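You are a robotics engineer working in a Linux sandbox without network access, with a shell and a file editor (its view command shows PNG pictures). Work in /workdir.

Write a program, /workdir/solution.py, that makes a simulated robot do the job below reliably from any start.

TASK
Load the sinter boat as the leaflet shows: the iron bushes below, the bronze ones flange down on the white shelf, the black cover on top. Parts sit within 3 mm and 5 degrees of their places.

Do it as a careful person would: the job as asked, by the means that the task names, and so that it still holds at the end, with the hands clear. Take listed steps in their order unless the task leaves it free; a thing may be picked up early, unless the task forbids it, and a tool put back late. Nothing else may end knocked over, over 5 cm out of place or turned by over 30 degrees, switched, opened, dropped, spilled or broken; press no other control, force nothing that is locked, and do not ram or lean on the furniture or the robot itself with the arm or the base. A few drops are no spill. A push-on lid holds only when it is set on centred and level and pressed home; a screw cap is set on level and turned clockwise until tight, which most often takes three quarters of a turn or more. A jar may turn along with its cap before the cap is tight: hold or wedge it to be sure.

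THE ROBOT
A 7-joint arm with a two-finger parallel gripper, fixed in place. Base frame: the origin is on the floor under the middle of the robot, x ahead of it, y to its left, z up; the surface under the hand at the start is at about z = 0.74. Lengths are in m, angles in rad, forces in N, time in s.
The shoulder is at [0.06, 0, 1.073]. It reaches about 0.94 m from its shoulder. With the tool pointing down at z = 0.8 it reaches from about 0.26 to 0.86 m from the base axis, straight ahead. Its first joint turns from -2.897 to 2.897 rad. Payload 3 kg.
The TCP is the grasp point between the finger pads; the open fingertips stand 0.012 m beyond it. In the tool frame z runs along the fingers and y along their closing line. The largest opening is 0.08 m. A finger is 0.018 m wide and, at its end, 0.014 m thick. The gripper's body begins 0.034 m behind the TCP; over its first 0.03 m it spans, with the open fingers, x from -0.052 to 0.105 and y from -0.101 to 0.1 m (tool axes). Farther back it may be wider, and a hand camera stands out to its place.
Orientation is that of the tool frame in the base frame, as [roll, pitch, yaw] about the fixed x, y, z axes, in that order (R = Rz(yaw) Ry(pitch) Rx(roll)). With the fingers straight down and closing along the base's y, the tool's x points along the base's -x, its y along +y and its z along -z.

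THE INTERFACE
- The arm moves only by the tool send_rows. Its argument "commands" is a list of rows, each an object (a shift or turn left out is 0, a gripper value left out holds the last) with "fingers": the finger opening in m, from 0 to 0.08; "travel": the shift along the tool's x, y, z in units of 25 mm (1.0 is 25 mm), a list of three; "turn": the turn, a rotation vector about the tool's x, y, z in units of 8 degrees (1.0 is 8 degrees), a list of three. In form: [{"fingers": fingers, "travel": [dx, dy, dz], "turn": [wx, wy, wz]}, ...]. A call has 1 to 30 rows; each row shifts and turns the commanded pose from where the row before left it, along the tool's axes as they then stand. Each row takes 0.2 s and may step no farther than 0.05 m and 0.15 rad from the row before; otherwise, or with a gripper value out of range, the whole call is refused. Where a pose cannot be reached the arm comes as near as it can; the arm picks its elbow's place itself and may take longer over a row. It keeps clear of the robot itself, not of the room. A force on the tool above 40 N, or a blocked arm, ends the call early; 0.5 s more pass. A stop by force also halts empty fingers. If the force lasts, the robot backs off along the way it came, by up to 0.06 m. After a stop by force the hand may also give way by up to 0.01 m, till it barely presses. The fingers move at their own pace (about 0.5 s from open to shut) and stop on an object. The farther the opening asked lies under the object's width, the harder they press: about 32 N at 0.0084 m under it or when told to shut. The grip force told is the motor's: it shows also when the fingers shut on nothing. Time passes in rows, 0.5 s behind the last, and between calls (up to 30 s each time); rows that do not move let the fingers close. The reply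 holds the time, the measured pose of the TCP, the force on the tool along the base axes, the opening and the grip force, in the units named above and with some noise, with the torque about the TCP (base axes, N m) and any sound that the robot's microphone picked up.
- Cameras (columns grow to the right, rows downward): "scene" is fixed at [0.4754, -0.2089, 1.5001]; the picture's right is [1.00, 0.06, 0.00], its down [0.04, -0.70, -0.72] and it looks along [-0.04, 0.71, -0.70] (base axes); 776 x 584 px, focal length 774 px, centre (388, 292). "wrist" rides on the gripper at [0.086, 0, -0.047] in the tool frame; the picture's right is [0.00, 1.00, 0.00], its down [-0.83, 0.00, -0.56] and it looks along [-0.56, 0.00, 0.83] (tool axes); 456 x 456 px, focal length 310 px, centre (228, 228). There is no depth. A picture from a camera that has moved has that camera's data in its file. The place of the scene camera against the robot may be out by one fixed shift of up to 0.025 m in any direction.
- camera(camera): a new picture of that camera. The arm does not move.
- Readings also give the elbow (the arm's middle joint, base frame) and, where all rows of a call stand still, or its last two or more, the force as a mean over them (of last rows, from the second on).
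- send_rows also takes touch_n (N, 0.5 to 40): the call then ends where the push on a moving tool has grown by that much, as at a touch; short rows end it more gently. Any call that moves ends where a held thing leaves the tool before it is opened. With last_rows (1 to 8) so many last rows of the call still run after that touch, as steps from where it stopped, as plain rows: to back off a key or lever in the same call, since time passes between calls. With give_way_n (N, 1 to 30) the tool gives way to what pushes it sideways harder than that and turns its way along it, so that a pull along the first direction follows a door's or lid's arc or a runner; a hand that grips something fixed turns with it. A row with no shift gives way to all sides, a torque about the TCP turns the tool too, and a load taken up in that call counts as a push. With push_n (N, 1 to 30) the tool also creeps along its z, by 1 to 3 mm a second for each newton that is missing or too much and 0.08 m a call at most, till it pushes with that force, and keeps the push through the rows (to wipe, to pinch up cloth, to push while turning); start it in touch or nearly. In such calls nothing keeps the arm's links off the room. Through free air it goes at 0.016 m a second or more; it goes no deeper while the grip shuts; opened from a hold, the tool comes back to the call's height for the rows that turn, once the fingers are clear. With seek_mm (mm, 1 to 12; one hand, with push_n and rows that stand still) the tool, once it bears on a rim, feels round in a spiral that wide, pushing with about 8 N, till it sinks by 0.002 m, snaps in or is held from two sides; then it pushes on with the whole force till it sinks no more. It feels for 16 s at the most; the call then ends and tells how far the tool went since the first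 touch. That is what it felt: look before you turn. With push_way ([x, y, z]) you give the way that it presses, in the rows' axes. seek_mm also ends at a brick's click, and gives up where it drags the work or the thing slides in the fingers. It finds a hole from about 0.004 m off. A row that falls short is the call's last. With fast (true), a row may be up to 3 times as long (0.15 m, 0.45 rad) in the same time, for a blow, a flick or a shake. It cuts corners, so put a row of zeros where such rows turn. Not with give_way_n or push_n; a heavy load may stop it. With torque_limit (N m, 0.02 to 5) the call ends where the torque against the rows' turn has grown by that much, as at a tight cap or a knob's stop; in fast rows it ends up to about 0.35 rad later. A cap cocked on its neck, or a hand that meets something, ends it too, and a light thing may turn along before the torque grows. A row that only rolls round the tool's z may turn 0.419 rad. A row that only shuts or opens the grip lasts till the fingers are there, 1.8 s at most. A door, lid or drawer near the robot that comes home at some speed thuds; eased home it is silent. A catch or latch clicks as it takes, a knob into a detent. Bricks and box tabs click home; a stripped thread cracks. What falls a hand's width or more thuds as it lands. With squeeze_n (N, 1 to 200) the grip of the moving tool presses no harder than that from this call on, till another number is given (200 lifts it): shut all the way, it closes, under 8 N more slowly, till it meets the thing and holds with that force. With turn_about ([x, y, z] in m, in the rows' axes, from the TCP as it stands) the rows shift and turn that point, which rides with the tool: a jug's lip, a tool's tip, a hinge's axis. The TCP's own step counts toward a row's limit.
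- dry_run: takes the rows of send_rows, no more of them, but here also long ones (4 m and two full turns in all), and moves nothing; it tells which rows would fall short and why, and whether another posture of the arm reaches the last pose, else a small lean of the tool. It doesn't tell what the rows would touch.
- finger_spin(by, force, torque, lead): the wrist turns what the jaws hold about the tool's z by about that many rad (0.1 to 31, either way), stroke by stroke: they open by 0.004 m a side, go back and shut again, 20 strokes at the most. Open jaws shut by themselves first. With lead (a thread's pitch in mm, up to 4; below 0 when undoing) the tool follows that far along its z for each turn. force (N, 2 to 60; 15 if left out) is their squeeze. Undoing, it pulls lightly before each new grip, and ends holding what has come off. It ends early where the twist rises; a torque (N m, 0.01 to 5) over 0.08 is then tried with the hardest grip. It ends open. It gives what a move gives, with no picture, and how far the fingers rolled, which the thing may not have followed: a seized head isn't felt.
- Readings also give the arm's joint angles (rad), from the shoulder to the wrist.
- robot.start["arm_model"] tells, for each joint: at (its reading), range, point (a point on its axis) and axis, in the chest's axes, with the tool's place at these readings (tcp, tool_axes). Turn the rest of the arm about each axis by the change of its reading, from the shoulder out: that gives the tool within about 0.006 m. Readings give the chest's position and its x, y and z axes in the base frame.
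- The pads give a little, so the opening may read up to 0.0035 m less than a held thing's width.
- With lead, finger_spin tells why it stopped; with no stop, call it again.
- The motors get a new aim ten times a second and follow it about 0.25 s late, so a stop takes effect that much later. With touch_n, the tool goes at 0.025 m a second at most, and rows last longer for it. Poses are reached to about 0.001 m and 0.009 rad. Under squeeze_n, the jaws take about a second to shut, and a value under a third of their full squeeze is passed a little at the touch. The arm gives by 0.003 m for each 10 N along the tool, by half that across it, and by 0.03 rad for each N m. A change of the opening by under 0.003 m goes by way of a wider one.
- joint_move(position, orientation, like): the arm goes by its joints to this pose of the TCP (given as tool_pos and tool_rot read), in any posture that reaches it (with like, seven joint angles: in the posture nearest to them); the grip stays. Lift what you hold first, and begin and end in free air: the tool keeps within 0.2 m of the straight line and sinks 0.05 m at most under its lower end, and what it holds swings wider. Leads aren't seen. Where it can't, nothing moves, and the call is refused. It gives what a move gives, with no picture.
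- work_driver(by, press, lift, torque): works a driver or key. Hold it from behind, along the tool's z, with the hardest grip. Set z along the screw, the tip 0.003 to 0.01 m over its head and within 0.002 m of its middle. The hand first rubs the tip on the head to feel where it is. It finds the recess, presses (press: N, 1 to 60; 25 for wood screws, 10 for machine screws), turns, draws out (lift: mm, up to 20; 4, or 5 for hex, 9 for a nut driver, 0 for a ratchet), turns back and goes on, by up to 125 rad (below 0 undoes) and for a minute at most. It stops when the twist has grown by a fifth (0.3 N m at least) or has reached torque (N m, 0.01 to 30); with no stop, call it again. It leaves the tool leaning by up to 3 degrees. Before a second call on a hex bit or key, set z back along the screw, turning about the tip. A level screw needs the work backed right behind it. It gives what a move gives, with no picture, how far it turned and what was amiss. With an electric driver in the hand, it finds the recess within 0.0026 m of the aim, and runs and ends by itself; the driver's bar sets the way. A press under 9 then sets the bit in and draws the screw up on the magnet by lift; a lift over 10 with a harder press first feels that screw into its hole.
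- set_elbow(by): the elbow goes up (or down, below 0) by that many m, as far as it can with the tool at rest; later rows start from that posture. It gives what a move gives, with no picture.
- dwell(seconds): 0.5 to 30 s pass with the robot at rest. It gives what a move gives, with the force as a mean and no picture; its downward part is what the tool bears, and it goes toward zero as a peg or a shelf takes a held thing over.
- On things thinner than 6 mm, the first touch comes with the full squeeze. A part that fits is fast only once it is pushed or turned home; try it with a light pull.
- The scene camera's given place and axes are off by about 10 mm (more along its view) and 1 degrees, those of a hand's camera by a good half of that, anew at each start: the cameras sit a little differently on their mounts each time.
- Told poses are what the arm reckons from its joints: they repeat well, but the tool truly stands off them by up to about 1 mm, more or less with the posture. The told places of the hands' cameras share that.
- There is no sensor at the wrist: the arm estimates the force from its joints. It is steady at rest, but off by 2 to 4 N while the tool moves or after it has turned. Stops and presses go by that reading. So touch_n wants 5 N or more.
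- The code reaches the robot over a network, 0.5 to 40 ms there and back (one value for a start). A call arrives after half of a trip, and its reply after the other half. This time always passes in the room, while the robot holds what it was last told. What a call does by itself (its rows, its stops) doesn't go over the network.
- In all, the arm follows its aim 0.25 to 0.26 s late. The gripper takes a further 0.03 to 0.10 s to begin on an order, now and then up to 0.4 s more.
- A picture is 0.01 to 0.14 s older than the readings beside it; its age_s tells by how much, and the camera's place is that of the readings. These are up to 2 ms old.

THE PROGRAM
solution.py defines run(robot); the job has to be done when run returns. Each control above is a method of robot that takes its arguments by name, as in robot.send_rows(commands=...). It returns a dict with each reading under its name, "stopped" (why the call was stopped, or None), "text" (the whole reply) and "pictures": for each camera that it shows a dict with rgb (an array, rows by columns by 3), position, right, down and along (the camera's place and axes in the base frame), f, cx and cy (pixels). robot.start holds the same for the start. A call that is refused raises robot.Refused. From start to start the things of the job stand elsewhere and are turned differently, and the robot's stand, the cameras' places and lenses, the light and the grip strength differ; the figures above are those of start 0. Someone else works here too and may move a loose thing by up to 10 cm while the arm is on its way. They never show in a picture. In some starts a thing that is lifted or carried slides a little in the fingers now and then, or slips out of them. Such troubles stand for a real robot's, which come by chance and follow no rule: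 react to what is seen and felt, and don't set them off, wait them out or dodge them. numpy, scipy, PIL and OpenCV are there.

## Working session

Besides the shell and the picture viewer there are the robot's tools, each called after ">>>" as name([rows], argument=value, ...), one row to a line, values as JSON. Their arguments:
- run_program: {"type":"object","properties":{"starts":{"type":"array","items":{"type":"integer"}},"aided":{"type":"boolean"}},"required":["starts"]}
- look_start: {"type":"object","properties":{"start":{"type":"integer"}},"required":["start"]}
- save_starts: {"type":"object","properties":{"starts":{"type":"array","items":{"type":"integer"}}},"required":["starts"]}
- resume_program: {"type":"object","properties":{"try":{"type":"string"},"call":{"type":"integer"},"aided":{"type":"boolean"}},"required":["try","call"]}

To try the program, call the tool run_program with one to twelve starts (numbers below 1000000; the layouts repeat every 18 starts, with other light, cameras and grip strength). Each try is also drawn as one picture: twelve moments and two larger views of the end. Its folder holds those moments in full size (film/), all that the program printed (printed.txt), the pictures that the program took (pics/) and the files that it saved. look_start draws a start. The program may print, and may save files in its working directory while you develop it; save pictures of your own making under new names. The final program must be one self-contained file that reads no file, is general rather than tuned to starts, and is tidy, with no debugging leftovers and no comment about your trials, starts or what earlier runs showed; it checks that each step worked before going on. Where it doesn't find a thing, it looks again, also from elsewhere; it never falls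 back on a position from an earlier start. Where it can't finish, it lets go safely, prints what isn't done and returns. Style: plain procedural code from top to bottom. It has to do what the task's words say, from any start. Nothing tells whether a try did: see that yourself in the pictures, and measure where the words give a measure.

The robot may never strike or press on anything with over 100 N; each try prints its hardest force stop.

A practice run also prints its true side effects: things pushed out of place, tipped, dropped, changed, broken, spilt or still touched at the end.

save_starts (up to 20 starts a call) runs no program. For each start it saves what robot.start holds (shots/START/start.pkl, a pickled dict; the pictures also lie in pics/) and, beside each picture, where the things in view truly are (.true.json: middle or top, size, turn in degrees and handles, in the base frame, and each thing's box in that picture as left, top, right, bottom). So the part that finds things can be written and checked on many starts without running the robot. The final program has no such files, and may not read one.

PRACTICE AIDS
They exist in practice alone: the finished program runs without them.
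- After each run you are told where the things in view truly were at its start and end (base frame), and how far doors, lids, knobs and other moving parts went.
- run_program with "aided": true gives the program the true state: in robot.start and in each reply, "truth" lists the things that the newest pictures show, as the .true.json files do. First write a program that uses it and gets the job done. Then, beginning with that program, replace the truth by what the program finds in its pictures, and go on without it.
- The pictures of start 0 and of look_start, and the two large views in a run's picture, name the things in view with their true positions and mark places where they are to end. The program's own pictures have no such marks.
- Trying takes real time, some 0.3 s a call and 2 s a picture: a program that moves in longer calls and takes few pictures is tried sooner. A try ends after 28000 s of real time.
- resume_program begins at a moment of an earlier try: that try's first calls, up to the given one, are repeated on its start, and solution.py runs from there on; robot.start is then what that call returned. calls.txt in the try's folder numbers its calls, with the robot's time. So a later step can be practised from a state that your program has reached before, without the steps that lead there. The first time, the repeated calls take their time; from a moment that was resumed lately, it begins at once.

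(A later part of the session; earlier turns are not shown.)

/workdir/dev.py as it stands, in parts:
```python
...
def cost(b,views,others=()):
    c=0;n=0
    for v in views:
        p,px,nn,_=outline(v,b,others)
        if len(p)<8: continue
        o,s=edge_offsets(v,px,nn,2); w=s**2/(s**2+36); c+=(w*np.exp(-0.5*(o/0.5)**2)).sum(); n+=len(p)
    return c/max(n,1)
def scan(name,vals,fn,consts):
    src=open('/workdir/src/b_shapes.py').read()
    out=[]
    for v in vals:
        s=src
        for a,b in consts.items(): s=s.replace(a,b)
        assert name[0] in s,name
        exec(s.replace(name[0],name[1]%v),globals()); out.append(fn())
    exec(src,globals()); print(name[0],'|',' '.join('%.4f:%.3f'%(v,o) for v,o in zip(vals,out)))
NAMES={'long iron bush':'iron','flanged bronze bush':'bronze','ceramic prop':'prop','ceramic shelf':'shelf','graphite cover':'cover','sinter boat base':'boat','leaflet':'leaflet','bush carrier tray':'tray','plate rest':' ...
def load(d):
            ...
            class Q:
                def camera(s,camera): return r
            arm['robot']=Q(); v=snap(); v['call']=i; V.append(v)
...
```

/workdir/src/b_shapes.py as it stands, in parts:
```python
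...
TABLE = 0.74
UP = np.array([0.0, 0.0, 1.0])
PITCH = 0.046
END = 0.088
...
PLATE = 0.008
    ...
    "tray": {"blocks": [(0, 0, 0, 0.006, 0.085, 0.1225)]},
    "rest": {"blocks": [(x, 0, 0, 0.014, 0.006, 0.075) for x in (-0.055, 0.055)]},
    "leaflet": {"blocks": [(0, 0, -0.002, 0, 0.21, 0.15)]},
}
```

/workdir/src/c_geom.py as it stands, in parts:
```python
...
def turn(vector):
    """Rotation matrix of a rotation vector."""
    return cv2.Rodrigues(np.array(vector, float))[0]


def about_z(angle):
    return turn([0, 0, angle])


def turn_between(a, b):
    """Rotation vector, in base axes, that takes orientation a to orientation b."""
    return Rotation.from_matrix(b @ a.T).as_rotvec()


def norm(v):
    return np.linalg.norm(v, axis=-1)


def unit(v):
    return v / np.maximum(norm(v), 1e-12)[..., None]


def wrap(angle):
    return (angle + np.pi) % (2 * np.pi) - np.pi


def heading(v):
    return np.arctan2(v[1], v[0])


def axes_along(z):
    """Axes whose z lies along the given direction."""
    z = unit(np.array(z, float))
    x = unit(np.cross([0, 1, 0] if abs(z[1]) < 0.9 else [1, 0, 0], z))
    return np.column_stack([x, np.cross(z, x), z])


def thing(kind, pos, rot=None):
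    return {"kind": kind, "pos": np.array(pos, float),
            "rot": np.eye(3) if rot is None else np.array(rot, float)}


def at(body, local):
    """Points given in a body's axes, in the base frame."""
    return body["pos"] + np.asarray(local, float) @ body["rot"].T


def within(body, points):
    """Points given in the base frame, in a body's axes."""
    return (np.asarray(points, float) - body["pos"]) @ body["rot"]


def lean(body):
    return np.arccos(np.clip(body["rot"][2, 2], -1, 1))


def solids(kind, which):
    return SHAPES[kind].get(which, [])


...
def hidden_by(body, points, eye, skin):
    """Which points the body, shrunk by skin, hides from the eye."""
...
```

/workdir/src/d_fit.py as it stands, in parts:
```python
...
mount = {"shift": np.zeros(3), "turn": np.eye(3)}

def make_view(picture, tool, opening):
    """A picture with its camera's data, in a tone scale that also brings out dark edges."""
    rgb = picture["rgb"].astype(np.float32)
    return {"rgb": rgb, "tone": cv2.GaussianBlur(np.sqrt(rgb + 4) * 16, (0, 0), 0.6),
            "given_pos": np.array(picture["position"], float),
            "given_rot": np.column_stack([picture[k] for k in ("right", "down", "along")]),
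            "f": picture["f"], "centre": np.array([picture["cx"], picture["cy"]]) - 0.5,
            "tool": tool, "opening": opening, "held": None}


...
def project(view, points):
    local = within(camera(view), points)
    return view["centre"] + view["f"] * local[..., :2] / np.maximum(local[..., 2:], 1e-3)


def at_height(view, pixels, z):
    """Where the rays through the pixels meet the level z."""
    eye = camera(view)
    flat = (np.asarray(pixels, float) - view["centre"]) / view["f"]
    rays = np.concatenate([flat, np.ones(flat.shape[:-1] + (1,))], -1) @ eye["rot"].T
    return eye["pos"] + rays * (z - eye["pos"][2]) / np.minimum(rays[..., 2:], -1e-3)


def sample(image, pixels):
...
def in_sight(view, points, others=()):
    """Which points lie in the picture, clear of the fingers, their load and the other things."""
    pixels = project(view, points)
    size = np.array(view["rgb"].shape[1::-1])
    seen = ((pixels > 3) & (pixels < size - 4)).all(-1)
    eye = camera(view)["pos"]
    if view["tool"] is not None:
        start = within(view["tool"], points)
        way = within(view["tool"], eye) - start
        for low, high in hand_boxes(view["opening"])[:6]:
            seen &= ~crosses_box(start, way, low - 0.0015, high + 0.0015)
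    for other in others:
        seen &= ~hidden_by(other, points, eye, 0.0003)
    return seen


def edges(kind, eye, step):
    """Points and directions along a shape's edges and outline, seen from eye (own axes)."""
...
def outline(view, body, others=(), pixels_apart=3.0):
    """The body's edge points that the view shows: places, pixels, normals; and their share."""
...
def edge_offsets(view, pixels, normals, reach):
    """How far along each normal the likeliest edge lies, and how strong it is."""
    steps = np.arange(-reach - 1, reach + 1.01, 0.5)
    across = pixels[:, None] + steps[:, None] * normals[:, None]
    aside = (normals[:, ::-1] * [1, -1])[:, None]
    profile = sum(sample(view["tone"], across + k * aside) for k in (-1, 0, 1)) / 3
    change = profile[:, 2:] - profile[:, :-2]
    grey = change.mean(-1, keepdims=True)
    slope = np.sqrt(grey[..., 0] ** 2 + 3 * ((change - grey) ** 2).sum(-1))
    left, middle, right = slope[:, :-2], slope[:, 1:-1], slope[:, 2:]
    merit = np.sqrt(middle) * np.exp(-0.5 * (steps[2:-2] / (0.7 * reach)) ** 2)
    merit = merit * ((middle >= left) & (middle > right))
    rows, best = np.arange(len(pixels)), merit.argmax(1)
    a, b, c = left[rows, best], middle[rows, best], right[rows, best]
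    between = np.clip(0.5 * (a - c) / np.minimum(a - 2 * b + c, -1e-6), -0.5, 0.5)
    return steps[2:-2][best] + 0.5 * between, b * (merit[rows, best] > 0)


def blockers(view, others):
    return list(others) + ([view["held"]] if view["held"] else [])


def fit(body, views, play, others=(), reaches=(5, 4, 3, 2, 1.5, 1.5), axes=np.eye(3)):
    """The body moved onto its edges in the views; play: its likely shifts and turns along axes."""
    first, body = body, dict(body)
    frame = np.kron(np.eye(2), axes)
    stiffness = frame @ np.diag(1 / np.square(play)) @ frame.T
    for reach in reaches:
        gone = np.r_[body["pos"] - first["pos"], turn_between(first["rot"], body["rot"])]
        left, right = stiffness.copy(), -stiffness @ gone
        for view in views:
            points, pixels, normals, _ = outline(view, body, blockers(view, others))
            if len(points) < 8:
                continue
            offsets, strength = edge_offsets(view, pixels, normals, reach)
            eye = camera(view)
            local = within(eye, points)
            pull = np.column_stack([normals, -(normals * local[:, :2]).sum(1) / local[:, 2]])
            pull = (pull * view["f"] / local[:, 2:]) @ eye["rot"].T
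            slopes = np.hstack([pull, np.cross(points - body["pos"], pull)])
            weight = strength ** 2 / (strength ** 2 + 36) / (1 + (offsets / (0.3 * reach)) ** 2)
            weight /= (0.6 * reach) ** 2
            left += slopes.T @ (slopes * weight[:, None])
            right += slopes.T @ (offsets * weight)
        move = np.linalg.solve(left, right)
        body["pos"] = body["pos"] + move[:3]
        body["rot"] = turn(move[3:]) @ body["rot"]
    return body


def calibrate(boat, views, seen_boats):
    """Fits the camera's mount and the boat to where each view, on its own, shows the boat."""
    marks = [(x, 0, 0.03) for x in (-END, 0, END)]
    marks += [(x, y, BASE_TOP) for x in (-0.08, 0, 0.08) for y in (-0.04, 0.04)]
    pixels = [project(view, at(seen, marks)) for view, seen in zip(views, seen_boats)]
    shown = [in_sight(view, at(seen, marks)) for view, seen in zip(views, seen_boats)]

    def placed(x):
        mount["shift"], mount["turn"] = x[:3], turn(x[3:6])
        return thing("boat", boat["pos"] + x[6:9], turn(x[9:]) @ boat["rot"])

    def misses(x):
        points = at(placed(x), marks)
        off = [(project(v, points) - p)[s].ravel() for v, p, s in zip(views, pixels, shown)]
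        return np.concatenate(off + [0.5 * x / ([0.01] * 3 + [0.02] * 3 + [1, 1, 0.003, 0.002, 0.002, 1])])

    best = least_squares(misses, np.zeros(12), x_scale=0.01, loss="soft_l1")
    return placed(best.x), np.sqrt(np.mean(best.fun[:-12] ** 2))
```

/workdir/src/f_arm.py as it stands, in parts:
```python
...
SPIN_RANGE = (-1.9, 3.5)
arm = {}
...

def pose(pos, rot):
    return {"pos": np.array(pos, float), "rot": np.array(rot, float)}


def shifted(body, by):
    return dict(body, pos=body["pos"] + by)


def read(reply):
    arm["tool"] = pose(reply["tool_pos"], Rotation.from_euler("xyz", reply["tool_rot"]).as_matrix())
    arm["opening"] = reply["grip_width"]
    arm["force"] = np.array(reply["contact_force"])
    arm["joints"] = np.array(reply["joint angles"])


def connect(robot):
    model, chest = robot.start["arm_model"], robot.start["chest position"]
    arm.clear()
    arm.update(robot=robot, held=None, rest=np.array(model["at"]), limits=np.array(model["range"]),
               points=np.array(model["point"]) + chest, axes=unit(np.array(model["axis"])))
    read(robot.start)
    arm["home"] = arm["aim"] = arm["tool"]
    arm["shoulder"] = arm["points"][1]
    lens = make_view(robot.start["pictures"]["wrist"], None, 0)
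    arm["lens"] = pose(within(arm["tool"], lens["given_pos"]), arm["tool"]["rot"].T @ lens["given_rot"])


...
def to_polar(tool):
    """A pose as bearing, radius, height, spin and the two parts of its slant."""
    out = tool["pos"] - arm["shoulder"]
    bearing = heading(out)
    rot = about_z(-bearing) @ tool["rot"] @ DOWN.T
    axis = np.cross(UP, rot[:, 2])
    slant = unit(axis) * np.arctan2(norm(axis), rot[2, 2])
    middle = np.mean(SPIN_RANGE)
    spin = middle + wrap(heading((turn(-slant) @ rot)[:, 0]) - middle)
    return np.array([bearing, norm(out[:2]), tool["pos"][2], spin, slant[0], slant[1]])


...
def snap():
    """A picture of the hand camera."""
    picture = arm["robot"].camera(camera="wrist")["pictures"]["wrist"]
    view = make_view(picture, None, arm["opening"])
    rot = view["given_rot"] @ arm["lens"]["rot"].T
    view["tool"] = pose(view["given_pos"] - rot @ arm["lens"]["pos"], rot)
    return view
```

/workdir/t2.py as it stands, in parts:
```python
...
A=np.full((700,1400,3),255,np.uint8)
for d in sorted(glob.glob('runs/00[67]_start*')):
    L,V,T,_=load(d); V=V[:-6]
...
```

View /workdir/v/a.png

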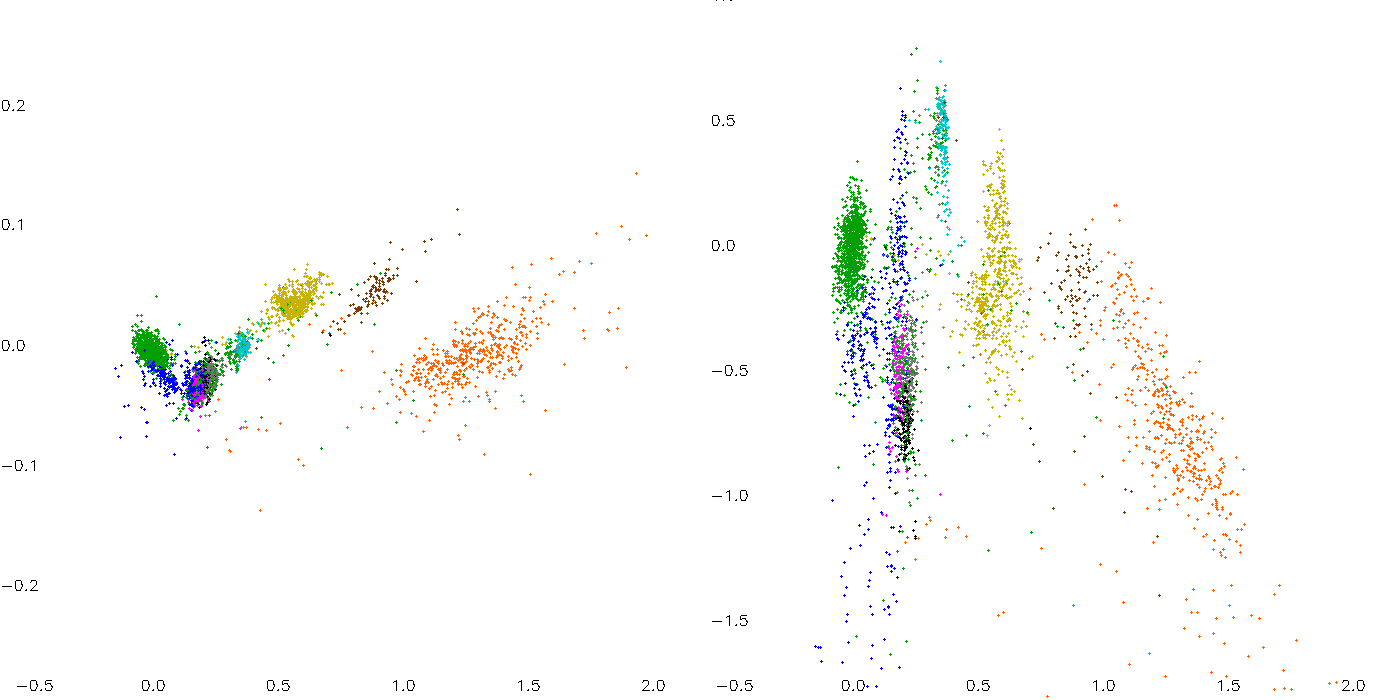

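```bash
cd /workdir; python3 - <<'EOF'
s=open('src/b_shapes.py').read()
s=s.replace('''    "rest": {"blocks": [(x, 0, 0, 0.014, 0.006, 0.075) for x in (-0.055, 0.055)]},''','''    "rest": {"blocks": [(x, 0, 0, 0.014, 0.006, 0.075) for x in (-0.055, 0.055)]
             + [(0, 0, 0, 0.005, 0.049, 0.01)]},''')
s=s.replace('''"leaflet": {"blocks": [(0, 0, -0.002, 0, 0.21, 0.15)]},
}
''','''"leaflet": {"blocks": [(0, 0.15, -0.002, 0, 0.21, 0.15)]},
}
LEAFLET_SLOPE = np.radians(62)
ROUND = ("iron", "bronze", "prop")
FLAT = ("shelf", "cover")
COUNT = {"iron": 3, "bronze": 3, "prop": 4, "shelf": 1, "cover": 1}
# height of each part's middle over its foot
MIDDLE = {"iron": 0.014, "bronze": 0.009, "prop": 0.025, "shelf": 0.004, "cover": 0.004}
''')
open('src/b_shapes.py','w').write(s)
s=open('src/c_geom.py').read()
s=s.replace('''def solids(kind, which):''','''def middle(body):
    return at(body, [0, 0, MIDDLE[body["kind"]]])


def solids(kind, which):''')
s=s.replace('''def at(body, local):''','''def pose(pos, rot):
    return {"pos": np.array(pos, float), "rot": np.array(rot, float)}


def shifted(body, by):
    return dict(body, pos=body["pos"] + by)


def at(body, local):''')
open('src/c_geom.py','w').write(s)
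s=open('src/f_arm.py').read()
a=s.index('def pose(');b=s.index('def read(');s=s[:a]+s[b:]
s=s.replace("    middle = np.mean(SPIN_RANGE)\n    spin = middle + wrap(heading((turn(-slant) @ rot)[:, 0]) - middle)","    half = np.mean(SPIN_RANGE)\n    spin = half + wrap(heading((turn(-slant) @ rot)[:, 0]) - half)")
open('src/f_arm.py','w').write(s)
s=open('src/d_fit.py').read()
a=s.index('def make_view');b=s.index('def camera(')
s=s[:a]+'''def make_view(picture, opening=0.0):
    """A picture with its camera's data, in a tone scale that also brings out dark edges."""
    rgb = picture["rgb"].astype(np.float32)
    tone = cv2.GaussianBlur(np.sqrt(rgb + 4) * 16, (0, 0), 0.6)
    grey = tone.mean(-1, keepdims=True)
    tone = np.dstack([grey, 1.2 * (tone[..., 0] - tone[..., 2])])
    gx, gy = (cv2.Sobel(tone, cv2.CV_32F, *order, scale=1 / 8) for order in ((1, 0), (0, 1)))
    grain = np.median(np.sqrt((gx * gx + gy * gy).sum(-1)))
    slant = np.dstack([(gx * gx - gy * gy).sum(-1), 2 * (gx * gy).sum(-1)])
    return {"rgb": rgb, "tone": tone, "slant": cv2.GaussianBlur(slant, (0, 0), 0.8),
            "faint": max(2.0, 2 * grain),
            "given_pos": np.array(picture["position"], float),
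            "given_rot": np.column_stack([picture[k] for k in ("right", "down", "along")]),
            "f": picture["f"], "centre": np.array([picture["cx"], picture["cy"]]) - 0.5,
            "tool": None, "opening": opening, "held": None}


'''+s[b:]
s=s.replace('''    change = profile[:, 2:] - profile[:, :-2]
    grey = change.mean(-1, keepdims=True)
    slope = np.sqrt(grey[..., 0] ** 2 + 3 * ((change - grey) ** 2).sum(-1))
    left, middle, right = slope[:, :-2], slope[:, 1:-1], slope[:, 2:]
    merit = np.sqrt(middle) * np.exp(-0.5 * (steps[2:-2] / (0.7 * reach)) ** 2)
    merit = merit * ((middle >= left) & (middle > right))
    rows, best = np.arange(len(pixels)), merit.argmax(1)
    a, b, c = left[rows, best], middle[rows, best], right[rows, best]
    between = np.clip(0.5 * (a - c) / np.minimum(a - 2 * b + c, -1e-6), -0.5, 0.5)
    return steps[2:-2][best] + 0.5 * between, b * (merit[rows, best] > 0)
''','''    slope = norm(profile[:, 2:] - profile[:, :-2])
    left, peak, right = slope[:, :-2], slope[:, 1:-1], slope[:, 2:]
    merit = np.sqrt(peak) * np.exp(-0.5 * (steps[2:-2] / (0.7 * reach)) ** 2)
    merit = merit * ((peak >= left) & (peak > right))
    rows, best = np.arange(len(pixels)), merit.argmax(1)
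    a, b, c = left[rows, best], peak[rows, best], right[rows, best]
    fraction = np.clip(0.5 * (a - c) / np.minimum(a - 2 * b + c, -1e-6), -0.5, 0.5)
    strength = b * b / (b * b + 4 * view["faint"] ** 2) * (merit[rows, best] > 0)
    return steps[2:-2][best] + 0.5 * fraction, strength


def edge_along(view, pixels, normals):
    """From 0 to 1: how clearly an edge with that normal runs through each pixel."""
    double = np.column_stack([normals[:, 0] ** 2 - normals[:, 1] ** 2, 2 * normals.prod(1)])
    slant = sample(view["slant"], pixels)
    size = norm(slant)
    alike = np.maximum((slant * double).sum(-1) / (size + 1e-6), 0)
    return alike ** 2 * size / (size + view["faint"] ** 2)
''')
s=s.replace("weight = strength ** 2 / (strength ** 2 + 36) / (1 + (offsets / (0.3 * reach)) ** 2)\n            weight /= (0.6 * reach) ** 2","weight = strength / (1 + (offsets / (0.3 * reach)) ** 2) / (0.6 * reach) ** 2")
s=s.replace('''def calibrate(''','''def agreement(body, views, others=()):
    """From 0 to 1: how much of the body's outline lies on edges of the pictures."""
    total, count = 0.0, 12.0
    for view in views:
        points, pixels, normals, _ = outline(view, body, blockers(view, others), 2.0)
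        if len(points):
            offsets, strength = edge_offsets(view, pixels, normals, 2)
            close = np.exp(-0.5 * (offsets / (0.5 + 0.0005 * zoom(view, body["pos"]))) ** 2)
            total += (close * (strength > 0) * edge_along(view, pixels, normals)).sum()
            count += len(points)
    return total / count


def slide_onto(body, views, shifts, others=()):
    """The body moved by the shift that lays it best on the edges, and how well it lies."""
    total, count = np.zeros(len(shifts)), 12.0
    for view in views:
        points, _, normals, _ = outline(view, body, blockers(view, others), 4.0)
        if len(points):
            total += edge_along(view, project(view, points + shifts[:, None]), normals).sum(1)
            count += len(points)
    return shifted(body, shifts[total.argmax()]), total.max() / count


def grid(span, step, heights=(0.0,)):
    line = np.arange(-span, span + step / 2, step)
    return np.stack(np.meshgrid(line, line, heights), -1).reshape(-1, 3)


def calibrate(''')
s=s.replace('''def at_height(''','''def zoom(view, point):
    """Pixels to the metre at a point."""
    return view["f"] / norm(camera(view)["pos"] - point)


def at_height(''')
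s=s.replace('''    eye = camera(view)["pos"]
    step = pixels_apart * norm(eye - body["pos"]) / view["f"]
    points, ways = edges(body["kind"], within(body, eye), step)''','''    eye = camera(view)["pos"]
    points, ways = edges(body["kind"], within(body, eye), pixels_apart / zoom(view, body["pos"]))''')
s=s.replace('''    for other in others:
        seen &= ~hidden_by(other, points, eye, 0.0003)
    return seen''','''    centre = points.mean(0)
    spread, ray = norm(points - centre).max(), unit(eye - centre)
    for other in others:
        size = 0.065 if other["kind"] in ROUND else 0.4
        if norm(np.cross(other["pos"] - centre, ray)) < spread + size:
            seen &= ~hidden_by(other, points, eye, 0.0003)
    return seen''')
open('src/d_fit.py','w').write(s)
s=open('src/f_arm.py').read()
s=s.replace('make_view(robot.start["pictures"]["wrist"], None, 0)','make_view(robot.start["pictures"]["wrist"])').replace('make_view(picture, None, arm["opening"])','make_view(picture, arm["opening"])')
open('src/f_arm.py','w').write(s)
EOF
cat > src/e_find.py <<'EOF'
# ---------------------------------------------------------------- finding things

CELL = 0.003
LEVEL = (0.02, 0.02, 0.001, 0.002, 0.002, 0.1)
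FREE = (0.01, 0.01, 0.006, 0.25, 0.25, 0.1)
WIDE = (8, 6, 5, 4, 3, 2, 1.5)
table_colour = np.ones(3)


def learn_table_colour(views):
    pixels = np.vstack([view["rgb"][60:340:6, ::6].reshape(-1, 3) for view in views])
    warmth = np.log((pixels[:, 0] + 3) / (pixels[:, 2] + 3))
    table_colour[:] = np.median(pixels[warmth < np.quantile(warmth, 0.2) + 0.08], 0)


def band(x, low, high, soft=0.05):
    return np.clip(np.minimum(x - low, high - x) / soft + 0.5, 0, 1)


def colour(view, name):
    """From 0 to 1 for each pixel: how much it has that colour, judged against the blue table."""
    if "shades" not in view:
        rgb = np.log((cv2.GaussianBlur(view["rgb"], (0, 0), 0.8) + 3) / (table_colour + 3), dtype=np.float32)
        view["shades"] = rgb[..., 0] - rgb[..., 2], rgb[..., 1] - rgb[..., ::2].mean(-1), rgb.mean(-1)
    warm, green, light = view["shades"]
    if name == "table":
        return band(warm, -0.2, 0.1)
    if name == "dark":
        return band(warm, 0.1, 0.34) * band(light, -3, -0.15, 0.2)
    if name == "white":
        return band(warm, 0.24, 0.46) * band(light, -0.05, 3, 0.2)
    if name == "prop":
        return band(warm, 0.44, 0.76) * band(green, 0, 1, 0.02)
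    if name == "wood":
        return band(warm, 0.72, 1.3) * band(warm - 7 * green, 0.3, 0.82)
    if name == "bronze":
        return band(warm - 7 * green, 0.85, 9)
    return band(warm, -0.2, 0.3)


def bright_spots(view):
    """Small bright spots with darkness all round, as the boat's pegs are."""
    light = np.log(cv2.GaussianBlur(view["rgb"].mean(-1), (0, 0), 1) + 10)
    spots = np.zeros_like(light)
    for radius in (8, 13, 20):
        ring = cv2.circle(np.zeros((41, 41), np.uint8), (20, 20), radius, 1)
        spots = np.maximum(spots, np.clip((light - cv2.dilate(light, ring)) / 0.4, 0, 1))
    return spots


def busy_spots(view):
    """Where edges of more than one direction meet, as on a small part."""
    size = np.sqrt(norm(view["slant"]))[..., None]
    slant = view["slant"] / (size + 1e-6) ** 2 * np.clip(size / view["faint"] - 0.7, 0, 2)
    return cv2.GaussianBlur(norm(slant), (0, 0), 5) - norm(cv2.GaussianBlur(slant, (0, 0), 5))


def plan_view(views, paint, z, area, others=()):
    """What paint gives for the views, laid on the level z over a square area (middle, half side)."""
    n = int(2 * area[1] / CELL)
    corners = np.float32([[0, 0], [n, 0], [n, n], [0, n]])
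    total, weight = np.zeros((n, n), np.float32), np.full((n, n), 0.05, np.float32)
    for view in views:
        h, w = view["rgb"].shape[:2]
        pixels = np.stack(np.meshgrid(np.arange(4, w, 8) - 0.5, np.arange(4, h, 8) - 0.5), -1)
        ground = at_height(view, pixels, z)
        clear = in_sight(view, ground.reshape(-1, 3), blockers(view, others)).reshape(pixels.shape[:2])
        clear = cv2.erode(clear.astype(np.float32), np.ones((3, 3)))
        clear *= np.minimum(0.4 / norm(ground - camera(view)["pos"]), 1.5) ** 2
        clear = cv2.resize(clear, (w, h)) * (1 if view["tool"] else 8)
        corners = np.float32([[0.3, 0.3], [0.7, 0.3], [0.7, 0.7], [0.3, 0.7]]) * np.float32([w, h])
        cells = (at_height(view, corners, z)[:, :2] - area[0][:2] + area[1]) / CELL
        warp = cv2.getPerspectiveTransform(corners, np.float32(cells))
        total += cv2.warpPerspective(np.float32(paint(view) * clear), warp, (n, n))
        weight += cv2.warpPerspective(clear, warp, (n, n))
    return total / weight


def peaks(score, area, z, least, apart, most):
    """The highest places of a plan view: (point, row, column)."""
    size = 2 * int(apart / CELL) + 1
    rows, columns = np.nonzero((score >= cv2.dilate(score, np.ones((size, size)))) & (score > least))
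    found = []
    for i in np.argsort(-score[rows, columns]):
        point = np.r_[area[0][:2] - area[1] + CELL * np.array([columns[i], rows[i]]), z]
        if len(found) < most and all(norm(point - other[0]) > apart for other in found):
            found.append((point, rows[i], columns[i]))
    return found


def stencil(patches, rim):
    """A filter that takes the mean over the patches (x, y, half sizes) less that of a rim round them."""
    y, x = (np.mgrid[-80:81, -80:81] * CELL).astype(np.float32)
    outside = np.min([np.maximum(abs(x - px) - hx, abs(y - py) - hy) for px, py, hx, hy in patches], 0)
    inner, outer = outside <= 0, (outside > CELL) & (outside < 0.016)
    return np.float32(inner / inner.sum() - rim * outer / outer.sum())


def match(plan, pattern, area, z, least, most):
    """Places and headings at which the pattern fits the plan view best."""
    angles = np.arange(0, 180, 4.0)
    scores = np.array([cv2.filter2D(plan, -1, cv2.warpAffine(
        pattern, cv2.getRotationMatrix2D((80, 80), -angle, 1), (161, 161)),
        borderType=cv2.BORDER_CONSTANT) for angle in angles])
    return [(point, np.radians(angles[scores[:, row, column].argmax()]))
            for point, row, column in peaks(scores.max(0), area, z, least, 0.03, most)]


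def showing(views, point, others=(), most=5):
    """The views that show a point best."""
    good = [v for v in views if in_sight(v, np.array([point]), blockers(v, others))[0]]
    return sorted(good, key=lambda v: -zoom(v, point))[:most]


def best_of(bodies, views, others=()):
    """The body that the pictures bear out best, with that measure as its "score"."""
    scored = [dict(body, score=agreement(body, showing(views, body["pos"] + 0.03 * UP), others))
              for body in bodies]
    return max(scored, key=lambda body: body["score"], default=None)


def boat_in(view, guess):
    """The boat as one view shows it, whatever the error of the camera's place."""
    play = (0.02, 0.02, 0.02, 0.02, 0.02, 0.03)
    boat = slide_onto(guess, [view], grid(0.021, 1.5 / zoom(view, guess["pos"])))[0]
    boat = fit(boat, [view], play, reaches=WIDE + (1.5,))
    return dict(boat, score=agreement(boat, [view]))


def find_boat(view):
    area = (np.zeros(3), 1.0)
    plan = plan_view([view], bright_spots, TABLE + 0.033, area)
    plan = cv2.GaussianBlur(cv2.dilate(plan, np.ones((3, 3))), (0, 0), 1)
    pegs = stencil([(x, 0, CELL, CELL) for x in (-END, -PITCH, 0, PITCH, END)], 0)
    boats = [boat_in(view, thing("boat", point, about_z(angle)))
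             for point, angle in match(plan, pegs, area, TABLE + 0.004, 0.25, 6)]
    boat = max(boats, key=lambda b: b["score"], default=None)
    return boat if boat and boat["score"] > 0.45 else None


def find_leaflet(views, area):
    plan = plan_view(views, lambda v: colour(v, "white"), TABLE + 0.02, area)
    found = []
    for point, angle in match(plan, stencil([(0, 0, 0.21, 0.03)], 1), area, TABLE, 0.15, 3):
        level = about_z(angle if (about_z(angle)[:, 1] @ point) > 0 else angle + np.pi)
        sheet = thing("leaflet", point - 0.035 * level[:, 1], level @ turn([LEAFLET_SLOPE, 0, 0]))
        near = showing(views, sheet["pos"] + 0.03 * UP, most=7)
        sheet = fit(sheet, near, LEVEL, reaches=(20, 16, 12, 10) + WIDE)
        found.append(sheet)
    return best_of(found, views)


def find_slab(kind, views, area, others):
    """The tray, the rest, the shelf or the cover; the last two may lie aslant."""
    name, top = {"tray": ("dark", 0.006), "rest": ("wood", 0.012),
                 "shelf": ("white", 0.016), "cover": ("dark", 0.018)}[kind]
    plan = plan_view(views, lambda v: colour(v, name), TABLE + top, area, others)
    pattern = stencil([(x, y, hx, hy) for x, y, _, _, hx, hy in solids(kind, "blocks")], 0.7)
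    found = []
    for point, angle in match(plan, pattern, area, TABLE, 0.15 if kind == "rest" else 0.3, 4):
        body = thing(kind, point, about_z(angle))
        near = showing(views, point + 0.03 * UP, others)
        if kind in FLAT:
            found.append(settle_plate(body, near, others))
        else:
            body = slide_onto(body, near, grid(0.012, 0.002), others)[0]
            found.append(fit(body, near, LEVEL, others, WIDE))
    found = [body for body in found if body["kind"] not in FLAT or has_colour(body, views, others)]
    body = best_of(found, views, others)
    return body if body and body["score"] > 0.3 else None


def settle_plate(guess, views, others):
    """Tries the ways a plate can lie near the guess, and keeps the best."""
    level = about_z(heading(guess["rot"][:, 0]))
    place = np.r_[guess["pos"][:2], TABLE]
    ways = [(0, 0, 0), (0, 0, 0.014), (0.35, 0, 0.01), (-0.35, 0, 0.01), (0, 0.09, 0.01), (0, -0.09, 0.01)]
    found = []
    for roll, pitch, height in ways:
        body = thing(guess["kind"], place + height * UP, level @ turn([roll, pitch, 0]))
        body = slide_onto(body, views, grid(0.012, 0.002), others)[0]
        found.append(fit(body, views, FREE, others, WIDE))
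    return best_of(found, views, others)


def has_colour(body, views, others=()):
    """Whether the pictures show the body's own colour where it is thought to be."""
    kind = body["kind"]
    if kind in FLAT:
        points = at(body, [(x, y, PLATE) for x in np.linspace(-0.1, 0.1, 11) for y in (-0.02, 0.02)])
    else:
        points = at(body, [(0.007 * np.cos(t), 0.007 * np.sin(t), MIDDLE[kind] * k)
                           for t in range(6) for k in (0.4, 1.0, 1.6)])
    name = {"shelf": "white", "cover": "dark"}.get(kind, kind)
    shares = [sample(colour(view, name), project(view, points))[in_sight(view, points, blockers(view, others))]
              for view in showing(views, middle(body) + 0.01 * UP)]
    shares = np.concatenate(shares + [np.zeros(1)])
    return shares.mean() > (0.75 if kind == "iron" else 0.5)


def resting_ways(kind):
    """The ways a round part can rest: its axis, and the height of its middle."""
    def ring(angle, count, span=2 * np.pi):
        return [about_z(span * k / count) @ [np.sin(angle), 0, np.cos(angle)] for k in range(count)]

    if kind == "iron":
        return [(UP, 0.014)] + [(a, 0.017) for a in ring(0.3, 5)] + [(a, 0.012) for a in ring(1.57, 8, np.pi)]
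    if kind == "bronze":
        return ([(UP, 0.009), (-UP, 0.013)] + [(a, 0.012) for a in ring(0.3, 6)]
                + [(a, 0.013) for a in ring(1.9, 12)])
    return [(UP, 0.025)] + [(a, 0.011) for a in ring(1.57, 20)]


def tidy_axis(body):
    """An iron bush is the same from both ends: take the upper one for its top."""
    if body["kind"] == "iron" and body["rot"][2, 2] < 0:
        return dict(body, pos=at(body, [0, 0, 0.028]), rot=body["rot"] * [1, -1, -1])
    return body


def settle_round(kind, point, views, others, heights=(0, 0.005), span=0.012):
    """Tries the ways a round part can rest near the point, and keeps the best."""
    step = max(0.0012, 1.6 / max(zoom(view, point) for view in views))
    guesses = []
    for axis, height in resting_ways(kind):
        body = thing(kind, np.r_[point[:2], TABLE + height] - MIDDLE[kind] * axis, axes_along(axis))
        guesses.append(slide_onto(body, views, grid(span, step, heights), others))
    guesses = guesses[:1] + sorted(guesses[1:], key=lambda guess: -guess[1])[:3]
    upright = best_of([fit(guesses[0][0], views, (0.01, 0.01, 0.005, 0.001, 0.001, 0.001), others,
                           (3, 2, 2, 1.5, 1.5))], views, others)
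    other = best_of([fit(body, views, FREE, others, (3, 3, 2, 2, 1.5, 1.5)) for body, _ in guesses], views, others)
    return upright if upright["score"] > other["score"] - 0.025 else tidy_axis(other)


def overlap(a, b):
    return norm(middle(a) - middle(b)) < 0.019


def find_round(kind, views, area, others):
    """All bushes or props of one kind in the area that are not among the others, best first."""
    paint = busy_spots if kind == "iron" else lambda view: colour(view, kind)
    plan = plan_view(views, paint, TABLE + 0.016, area, [b for b in others if b["kind"] == "leaflet"])
    plan = cv2.GaussianBlur(plan, (0, 0), 1 if kind == "iron" else 2)
    found = []
    for point, _, _ in peaks(plan, area, TABLE + 0.016, 0.12 if kind == "iron" else 0.3, 0.015, 60):
        near = showing(views, point + 0.012 * UP, others, 4)
        taken = [b for b in list(others) + found if b["kind"] in ROUND and norm(middle(b) - point) < 0.018]
        if taken or not near or norm(point[:2]) > 1.02:
            continue
        body = settle_round(kind, point, near, others)
        if body["score"] > 0.3 and has_colour(body, near, others):
            found.append(body)
    found.sort(key=lambda body: -body["score"])
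    known = [b for b in others if b["kind"] in ROUND]
    return [b for i, b in enumerate(found) if not any(overlap(b, a) for a in found[:i] + known)]

EOF
sed -i 's/^    corners = np.float32(\[\[0, 0\], \[n, 0\].*$//' src/e_find.py; python3 - <<'EOF'
s=open('/workdir/src/e_find.py').read().replace("    n = int(2 * area[1] / CELL)\n\n","    n = int(2 * area[1] / CELL)\n");open('/workdir/src/e_find.py','w').write(s)
s=open('/workdir/dev.py').read().replace("w=s**2/(s**2+36)","w=s");open('/workdir/dev.py','w').write(s)
EOF
cat > t3.py <<'EOF'
exec(open('dev.py').read())
for d in sorted(glob.glob('shots/*'),key=lambda s:int(s[6:])):
    s=pickle.load(open(d+'/start.pkl','rb')); v=make_view(s['pictures']['scene']); t=time.time()
    b=find_boat(v)
    print(d[6:],None if b is None else (b['pos'].round(2).tolist(),round(float(np.degrees(heading(b['rot'][:,0])))),round(float(b['score']),2)),end='; ')
print('%.1f'%(time.time()-t))
EOF
python3 t3.py
```

```text
0 ([0.47, 0.53, 0.74], 134, 0.75); 1 ([0.63, 0.02, 0.76], 91, 0.69); 2 ([0.55, 0.44, 0.75], 135, 0.7); 3 ([0.67, 0.08, 0.75], 90, 0.68); 4 ([0.58, -0.06, 0.76], 89, 0.61); 5 ([0.63, -0.03, 0.75], 90, 0.77); 6 ([0.57, -0.03, 0.76], 91, 0.72); 7 ([0.62, -0.17, 0.76], 89, 0.68); 8 ([0.66, -0.05, 0.75], 89, 0.7); 9 ([0.63, 0.03, 0.75], 90, 0.74); 10 ([0.6, -0.03, 0.77], 90, 0.7); 11 ([0.59, -0.24, 0.75], 90, 0.76); 12 ([0.67, -0.04, 0.74], 90, 0.72); 13 ([0.67, -0.0, 0.75], 90, 0.73); 14 ([0.66, 0.08, 0.75], 90, 0.77); 15 ([0.59, -0.04, 0.76], 90, 0.59); 16 ([0.64, -0.06, 0.76], 92, 0.56); 17 ([0.71, -0.09, 0.75], 89, 0.74); 18 ([0.47, 0.55, 0.75], 135, 0.77); 19 ([0.65, 0.02, 0.77], 91, 0.7); 25 ([0.61, -0.14, 0.77], 91, 0.73); 26 ([0.66, -0.02, 0.76], 91, 0.72); 33 ([0.6, -0.05, 0.75], 90, 0.71); 1000 ([0.6, -0.04, 0.77],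 89, 0.69); 5003 ([0.69, -0.09, 0.78], 89, 0.72); 1.4
```

```bash
cd /workdir; cat > t4.py <<'EOF'
exec(open('dev.py').read())
cv2.setNumThreads(1)
def tcentre(b):
    k=b['kind']
    if k=='leaflet': return b['pos']+about_z(heading(b['rot'][:,0]))@[0,0.096,0.133]
    return at(b,[0,0,{'iron':.014,'bronze':.011,'prop':.03,'shelf':.01,'cover':.004,'boat':.016,'tray':.003,'rest':.007}[k]])
def report(b,T):
    c=[t for t in T if NAMES.get(t['name'])==b['kind']]
    t=min(c,key=lambda t:norm(tcentre(b)-t['centre'])); e=(tcentre(b)-t['centre'])*1000
    if norm(e)>15: return '%s FALSE(%.2f %.2f l%d s%.2f)'%(b['kind'],*b['pos'][:2],np.degrees(lean(b)),b['score'])
    t['found']=1
    return '%s %.1f/%.1f%s s%.2f'%(b['kind'][:2],norm(e[:2]),e[2],' l%d/%d'%(np.degrees(lean(b)),t['tilt']) if b['kind']!='leaflet' and (t['tilt'] or lean(b)>0.03) else '',b.get('score',0))
def pipeline(d):
    L,V,T,_=load(d); t0=time.time()
    mount['shift']=np.zeros(3);mount['turn']=np.eye(3)
    learn_table_colour(V[:-6])
    g=find_boat(make_view(L[0][2]['pictures']['scene']))
    boat=find_boat(showing(V[:-6],g['pos'])[0])
    boat=thing('boat',np.r_[boat['pos'][:2],0.744],about_z(heading(boat['rot'][:,0])))
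    area=(boat['pos'],0.62)
    W=V[-6:]; S=[boat_in(v,boat) for v in W]
    boat,rms=calibrate(boat,W,S)
    print(d,'cal',np.round([s['score'] for s in S],2),'rms %.2f'%rms,mount['shift']*1000,turn_between(np.eye(3),mount['turn'])*1000)
    th=[boat,thing('fixture',boat['pos']-0.004*UP,boat['rot']),find_leaflet(V,area)]
    for k in('shelf','cover','tray','rest'):
        b=find_slab(k,V,area,th)
        if b: th.append(b)
    t1=time.time()
    for k in('prop','bronze','iron'): th+=find_round(k,V,area,th)
    print('   ','; '.join(report(b,T) for b in th if b['kind']!='fixture'),'MISSED',[(t['name'],t['centre']) for t in T if 'found' not in t and t['name'] in NAMES],'%.1f %.1f'%(t1-t0,time.time()-t1))
    return V,th,T
if __name__=='__main__':
    for d in (sys.argv[1:] or sorted(glob.glob('runs/00[67]_start*'))): pipeline(d)
EOF
python3 t4.py
```

```text
runs/006_start1 cal [0.81 0.85 0.81 0.83 0.85 0.82] rms 0.40 [ 5.9631 -1.0234  3.7701] [-12.5011   1.2401  12.7438]
    bo 2.0/0.0 s0.00; leaflet FALSE(0.67 -0.47 l62 s0.24); co 2.4/-1.0 s0.75; tr 0.9/-1.2 s0.65; pr 1.8/1.2 s0.77; pr 1.5/0.8 s0.71; pr 0.5/3.7 s0.51; pr 2.3/0.4 s0.50; prop FALSE(0.54 -0.57 l91 s0.35); br 1.7/1.2 s0.77; br 2.0/2.1 l8/12 s0.61; br 1.1/-0.4 s0.55; ir 1.2/-0.6 s0.71; ir 0.8/-0.3 s0.68; iron FALSE(0.15 0.19 l86 s0.50); ir 1.2/-0.0 s0.47; iron FALSE(0.69 0.10 l85 s0.46); iron FALSE(0.61 0.09 l84 s0.43); iron FALSE(0.67 -0.08 l86 s0.39); iron FALSE(0.62 -0.09 l89 s0.39); iron FALSE(0.76 -0.17 l84 s0.38) MISSED [('ceramic shelf', [0.694, -0.389, 0.76]), ('plate rest', [0.713, -0.284, 0.747]), ('leaflet', [0.947, 0.063, 0.873])] 11.8 20.4
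runs/006_start4 cal [0.77 0.81 0.77 0.78 0.81 0.79] rms 0.17 [ 2.1628 -6.1532  2.2669] [-7.3876 -4.5801 -5.127 ]
    bo 0.9/-1.8 s0.00; leaflet FALSE(0.96 -0.28 l62 s0.41); sh 1.9/-1.2 s0.70; co 2.4/-2.6 s0.77; tr 2.2/-1.7 s0.64; re 1.6/-0.6 s0.65; pr 2.1/-0.9 s0.79; pr 2.5/-0.3 s0.77; pr 1.7/-2.0 s0.52; pr 0.5/-0.2 s0.50; br 1.5/-0.8 s0.81; br 1.0/-0.7 l16/18 s0.67; br 0.8/-0.7 l15/16 s0.63; ir 1.6/-0.4 s0.62; ir 1.8/-2.5 s0.51; ir 2.1/-1.3 s0.48; iron FALSE(0.55 0.06 l87 s0.36); iron FALSE(0.76 -0.19 l86 s0.34); iron FALSE(0.14 -0.20 l87 s0.33); iron FALSE(0.93 -0.20 l18 s0.30) MISSED [('leaflet', [0.904, -0.02, 0.873])] 11.0 24.5
runs/007_start0 cal [0.72 0.8  0.79 0.77 0.85 0.78] rms 0.38 [ 1.9714 -8.7051  2.559 ] [  1.1744 -17.6041  14.1844]
    bo 0.1/-0.9 s0.00; le 5.1/0.2 s0.30; sh 1.1/-0.5 s0.74; co 0.5/-0.4 s0.69; tr 1.0/-0.8 s0.71; re 0.6/-0.6 s0.65; pr 1.0/-0.2 s0.82; pr 0.6/0.3 s0.82; pr 0.1/0.2 s0.53; pr 0.9/0.0 s0.52; prop FALSE(0.76 0.02 l93 s0.32); prop FALSE(0.88 0.03 l92 s0.31); br 1.6/-0.4 s0.66; br 1.7/0.3 s0.65; br 0.6/-0.1 s0.64; ir 1.9/-0.9 s0.67; ir 0.8/-0.1 s0.50; ir 1.6/0.4 s0.49; iron FALSE(0.50 -0.06 l87 s0.46); iron FALSE(0.02 0.30 l84 s0.45); iron FALSE(0.39 0.63 l87 s0.42); iron FALSE(0.54 0.49 l87 s0.39); iron FALSE(0.36 0.59 l88 s0.38); iron FALSE(0.61 0.44 l85 s0.34); iron FALSE(-0.04 0.28 l89 s0.34); iron FALSE(0.73 0.31 l87 s0.33); iron FALSE(0.63 0.46 l85 s0.31); iron FALSE(0.50 0.43 l88 s0.31) MISSED [] 9.8 23.8
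runs/007_start11 cal [0.8  0.8  0.79 0.78 0.82 0.81] rms 0.26 [-0.2153 -4.5584 -2.1819] [-0.4501  5.3346  1.6027]
    bo 0.8/-1.0 s0.00; le 1.3/3.8 s0.85; sh 1.8/1.0 l19/20 s0.73; co 1.3/-1.0 s0.81; tr 0.6/-0.7 s0.87; re 1.5/-0.3 s0.84; pr 0.6/0.3 s0.83; pr 0.5/0.1 s0.82; pr 0.9/-0.1 s0.73; pr 0.7/0.7 s0.72; prop FALSE(0.51 -0.82 l90 s0.32); prop FALSE(0.39 -0.85 l89 s0.30); br 0.5/0.6 s0.81; br 1.2/-0.1 s0.73; br 0.9/-0.4 s0.62; ir 1.1/-0.5 s0.65; ir 0.9/-0.2 s0.61; ir 0.9/0.0 s0.61; iron FALSE(0.64 -0.16 l89 s0.38); iron FALSE(0.62 -0.33 l85 s0.38); iron FALSE(0.13 -0.29 l85 s0.36); iron FALSE(0.56 -0.16 l88 s0.35); iron FALSE(0.55 0.15 l71 s0.32) MISSED [] 10.4 29.4
runs/007_start13 cal [0.72 0.75 0.73 0.74 0.77 0.74] rms 0.24 [ 3.3623  0.9376 -0.3611] [0.2357 3.6445 5.5952]
    bo 1.1/-1.0 s0.00; leaflet FALSE(0.59 -0.47 l62 s0.14); shelf FALSE(0.95 0.22 l14 s0.30); co 1.5/-1.3 s0.76; tr 1.8/-0.7 s0.83; re 1.9/-0.5 s0.69; pr 1.1/0.0 s0.76; pr 1.3/0.8 s0.66; pr 1.0/0.5 s0.64; pr 1.1/0.2 s0.59; prop FALSE(0.59 -0.57 l89 s0.30); br 1.3/1.0 s0.64; br 1.4/1.7 s0.59; br 2.7/-1.4 s0.54; ir 2.0/-0.4 s0.65; ir 0.5/0.1 s0.60; ir 1.8/-0.5 s0.56; iron FALSE(0.94 -0.16 l84 s0.43); iron FALSE(0.69 -0.06 l85 s0.39); iron FALSE(0.69 0.10 l87 s0.38); iron FALSE(0.61 -0.09 l88 s0.37); iron FALSE(0.62 0.11 l89 s0.34) MISSED [('ceramic shelf', [0.561, -0.38, 0.75]), ('leaflet', [0.963, 0.016, 0.873])] 11.4 25.4
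runs/007_start15 cal [0.77 0.83 0.79 0.79 0.83 0.8 ] rms 0.22 [-0.9208 -0.552  -1.4795] [-6.7362  2.8859 13.6916]
    bo 0.8/-0.9 s0.00; le 2.2/3.8 s0.83; sh 0.7/-0.3 s0.76; co 1.0/-0.9 s0.86; tr 1.2/-0.6 s0.90; re 1.4/-0.7 s0.88; pr 1.1/0.3 s0.75; pr 1.0/-0.3 s0.74; pr 1.0/0.4 s0.67; prop FALSE(0.89 -0.28 l82 s0.51); br 1.0/1.2 s0.83; br 0.9/-0.1 s0.80; br 1.7/0.2 s0.66; ir 1.3/0.3 s0.67; ir 1.4/-0.3 s0.65; ir 1.0/0.0 s0.62; iron FALSE(0.75 -0.42 l87 s0.46); iron FALSE(0.64 0.05 l85 s0.42); iron FALSE(0.56 0.05 l86 s0.42); iron FALSE(0.63 -0.13 l82 s0.41); iron FALSE(0.56 -0.14 l87 s0.35); iron FALSE(0.21 -0.42 l81 s0.34); iron FALSE(0.47 -0.63 l89 s0.32) MISSED [('ceramic prop', [0.907, -0.288, 0.77])] 13.1 32.5
runs/007_start2 cal [0.7  0.7  0.72 0.55 0.77 0.71] rms 0.55 [0.5975 0.1399 8.446 ] [ -8.6749  15.2896 -22.6583]
    bo 0.7/-0.2 s0.00; le 10.6/1.6 s0.48; shelf FALSE(0.65 0.68 l4 s0.54); co 4.8/3.2 s0.52; tr 2.3/0.0 s0.39; re 3.0/1.9 s0.44; pr 3.2/0.9 s0.59; pr 4.6/0.1 s0.38; pr 5.2/-0.1 s0.36; pr 3.4/3.1 s0.35; br 2.3/0.4 s0.70; br 3.9/0.7 s0.65; br 2.2/-10.2 l178/0 s0.38; ir 3.4/0.2 s0.46; iron FALSE(0.47 0.49 l87 s0.35); iron FALSE(0.66 0.39 l88 s0.33); iron FALSE(0.56 -0.12 l86 s0.32); iron FALSE(0.53 0.52 l89 s0.31) MISSED [('long iron bush', [0.237, 0.747, 0.76]), ('long iron bush', [0.371, 0.328, 0.754]), ('ceramic shelf', [0.73, 0.062, 0.75])] 9.5 21.3
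runs/007_start3 cal [0.78 0.8  0.79 0.75 0.85 0.8 ] rms 0.28 [ 0.5201 -2.766  -4.7305] [  4.3302 -11.4055   9.2951]
    bo 0.4/-1.3 s0.00; leaflet FALSE(0.71 -0.32 l61 s0.18); cover FALSE(0.75 0.39 l0 s0.38); tr 0.3/-0.9 s0.76; pr 0.5/0.3 s0.76; pr 0.3/-0.2 s0.73; pr 0.7/-0.1 s0.70; pr 0.9/-0.2 s0.68; prop FALSE(0.40 -0.52 l84 s0.38); prop FALSE(0.59 -0.52 l89 s0.34); br 0.9/-0.2 s0.81; br 1.4/0.5 l13/14 s0.61; br 0.6/-0.3 l21/22 s0.61; ir 0.9/-0.6 s0.72; ir 1.1/-0.8 s0.72; ir 0.1/-0.1 s0.63; iron FALSE(0.67 -0.03 l85 s0.42); iron FALSE(0.61 0.14 l87 s0.40); iron FALSE(0.69 0.14 l89 s0.38) MISSED [('ceramic shelf', [0.705, -0.227, 0.764]), ('graphite cover', [0.791, -0.2, 0.758]), ('plate rest', [0.748, -0.214, 0.747]), ('leaflet', [0.971, 0.092, 0.873])] 9.6 15.0
runs/007_start5 cal [0.79 0.55 0.77 0.55 0.81 0.8 ] rms 0.86 [-1.0424 -4.744  10.1533] [  2.5598 -14.6971  20.4153]
    bo 0.4/-1.9 s0.00; leaflet FALSE(0.67 -0.40 l61 s0.23); tr 1.4/-0.7 s0.55; pr 1.6/-0.8 s0.79; pr 2.1/-0.8 s0.76; pr 2.7/-0.8 s0.72; pr 2.7/1.0 s0.44; br 2.9/-0.7 s0.67; br 1.7/-0.1 l13/16 s0.46; br 2.4/0.2 s0.41; ir 2.8/-0.8 s0.61; iron FALSE(0.26 -0.42 l85 s0.46); ir 3.1/-1.0 s0.41; ir 0.5/-0.4 s0.41; iron FALSE(0.61 -0.14 l89 s0.39); iron FALSE(0.67 -0.13 l82 s0.39); iron FALSE(0.63 0.07 l89 s0.37); iron FALSE(0.68 0.07 l86 s0.35) MISSED [('ceramic shelf', [0.71, -0.308, 0.764]), ('graphite cover', [0.799, -0.326, 0.758]), ('plate rest', [0.754, -0.317, 0.747]), ('leaflet', [0.965, -0.05, 0.873])] 7.9 15.1
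runs/007_start6 cal [0.78 0.77 0.76 0.82 0.82 0.81] rms 0.18 [-0.2408 -1.7435  8.5543] [-5.3808 -2.6783 -4.4995]
    bo 0.8/-1.2 s0.00; leaflet FALSE(0.57 -0.38 l61 s0.27); shelf FALSE(1.18 0.02 l27 s0.46); cover FALSE(0.51 0.29 l6 s0.37); tr 1.6/-0.9 s0.75; pr 0.4/-0.7 s0.89; pr 1.2/0.2 s0.86; pr 1.9/-0.7 s0.81; pr 1.4/-0.8 s0.69; br 1.6/0.1 s0.80; br 1.5/-0.2 s0.76; br 0.7/0.3 s0.67; ir 1.8/-1.0 s0.60; ir 1.2/-0.8 s0.59; ir 1.3/-1.4 s0.59; iron FALSE(0.56 0.04 l86 s0.40); iron FALSE(0.64 0.04 l89 s0.39); iron FALSE(0.64 -0.14 l89 s0.36); iron FALSE(0.56 -0.14 l87 s0.36) MISSED [('ceramic shelf', [0.631, -0.307, 0.764]), ('graphite cover', [0.711, -0.347, 0.758]), ('plate rest', [0.671, -0.327, 0.747]), ('leaflet', [0.922, -0.022, 0.873])] 9.8 18.5
runs/007_start7 cal [0.63 0.25 0.76 0.51 0.8  0.63] rms 2.38 [-2.2795 -4.3557 10.6241] [ 5.1459  5.6071 16.7753]
    bo 1.2/-2.0 s0.00; leaflet FALSE(0.60 -0.42 l61 s0.12); co 5.2/0.3 s0.50; tr 2.9/-0.9 s0.44; re 4.5/-0.2 s0.46; pr 1.4/-0.6 s0.66; pr 2.9/-1.4 s0.63; pr 1.7/2.6 s0.41; br 2.0/1.7 l16/0 s0.39; br 4.5/0.9 s0.34; br 1.4/-0.3 s0.33; ir 2.0/5.0 l14/0 s0.46; iron FALSE(0.21 -0.47 l84 s0.42); iron FALSE(0.64 -0.22 l88 s0.35); iron FALSE(0.64 -0.06 l87 s0.34); iron FALSE(0.98 0.28 l89 s0.32); iron FALSE(0.55 -0.04 l87 s0.31); ir 2.8/1.7 l18/0 s0.31 MISSED [('long iron bush', [0.75, 0.032, 0.752]), ('ceramic prop', [0.679, -0.587, 0.77]), ('ceramic shelf', [0.543, -0.436, 0.76]), ('leaflet', [0.922, -0.172, 0.873])] 10.3 16.6
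runs/007_start8 cal [0.67 0.67 0.7  0.73 0.77 0.68] rms 0.25 [1.8355 2.8671 3.9221] [ 3.0866  0.5621 -9.0483]
    bo 0.2/-1.5 s0.00; leaflet FALSE(0.70 -0.23 l62 s0.21); cover FALSE(0.81 -0.64 l2 s0.39); tr 1.3/-1.4 s0.70; pr 0.5/-0.4 s0.74; pr 0.7/0.3 s0.70; pr 1.3/-0.4 s0.64; prop FALSE(0.78 -0.46 l84 s0.49); prop FALSE(0.51 -0.62 l89 s0.34); br 0.8/-0.7 s0.62; br 0.7/0.8 s0.61; br 0.9/0.0 l18/18 s0.50; ir 1.4/-2.3 s0.62; ir 1.0/-0.1 s0.55; ir 1.3/-1.0 l85/80 s0.49; iron FALSE(0.26 -0.42 l83 s0.42); iron FALSE(0.69 0.04 l87 s0.36); iron FALSE(0.61 -0.14 l89 s0.34); iron FALSE(0.68 -0.13 l87 s0.32); iron FALSE(0.51 -0.62 l89 s0.31) MISSED [('ceramic prop', [0.791, -0.468, 0.77]), ('ceramic shelf', [0.721, -0.33, 0.764]), ('graphite cover', [0.811, -0.332, 0.758]), ('leaflet', [0.969, -0.035, 0.873]), ('plate rest', [0.766, -0.331, 0.747])] 9.8 14.0
```

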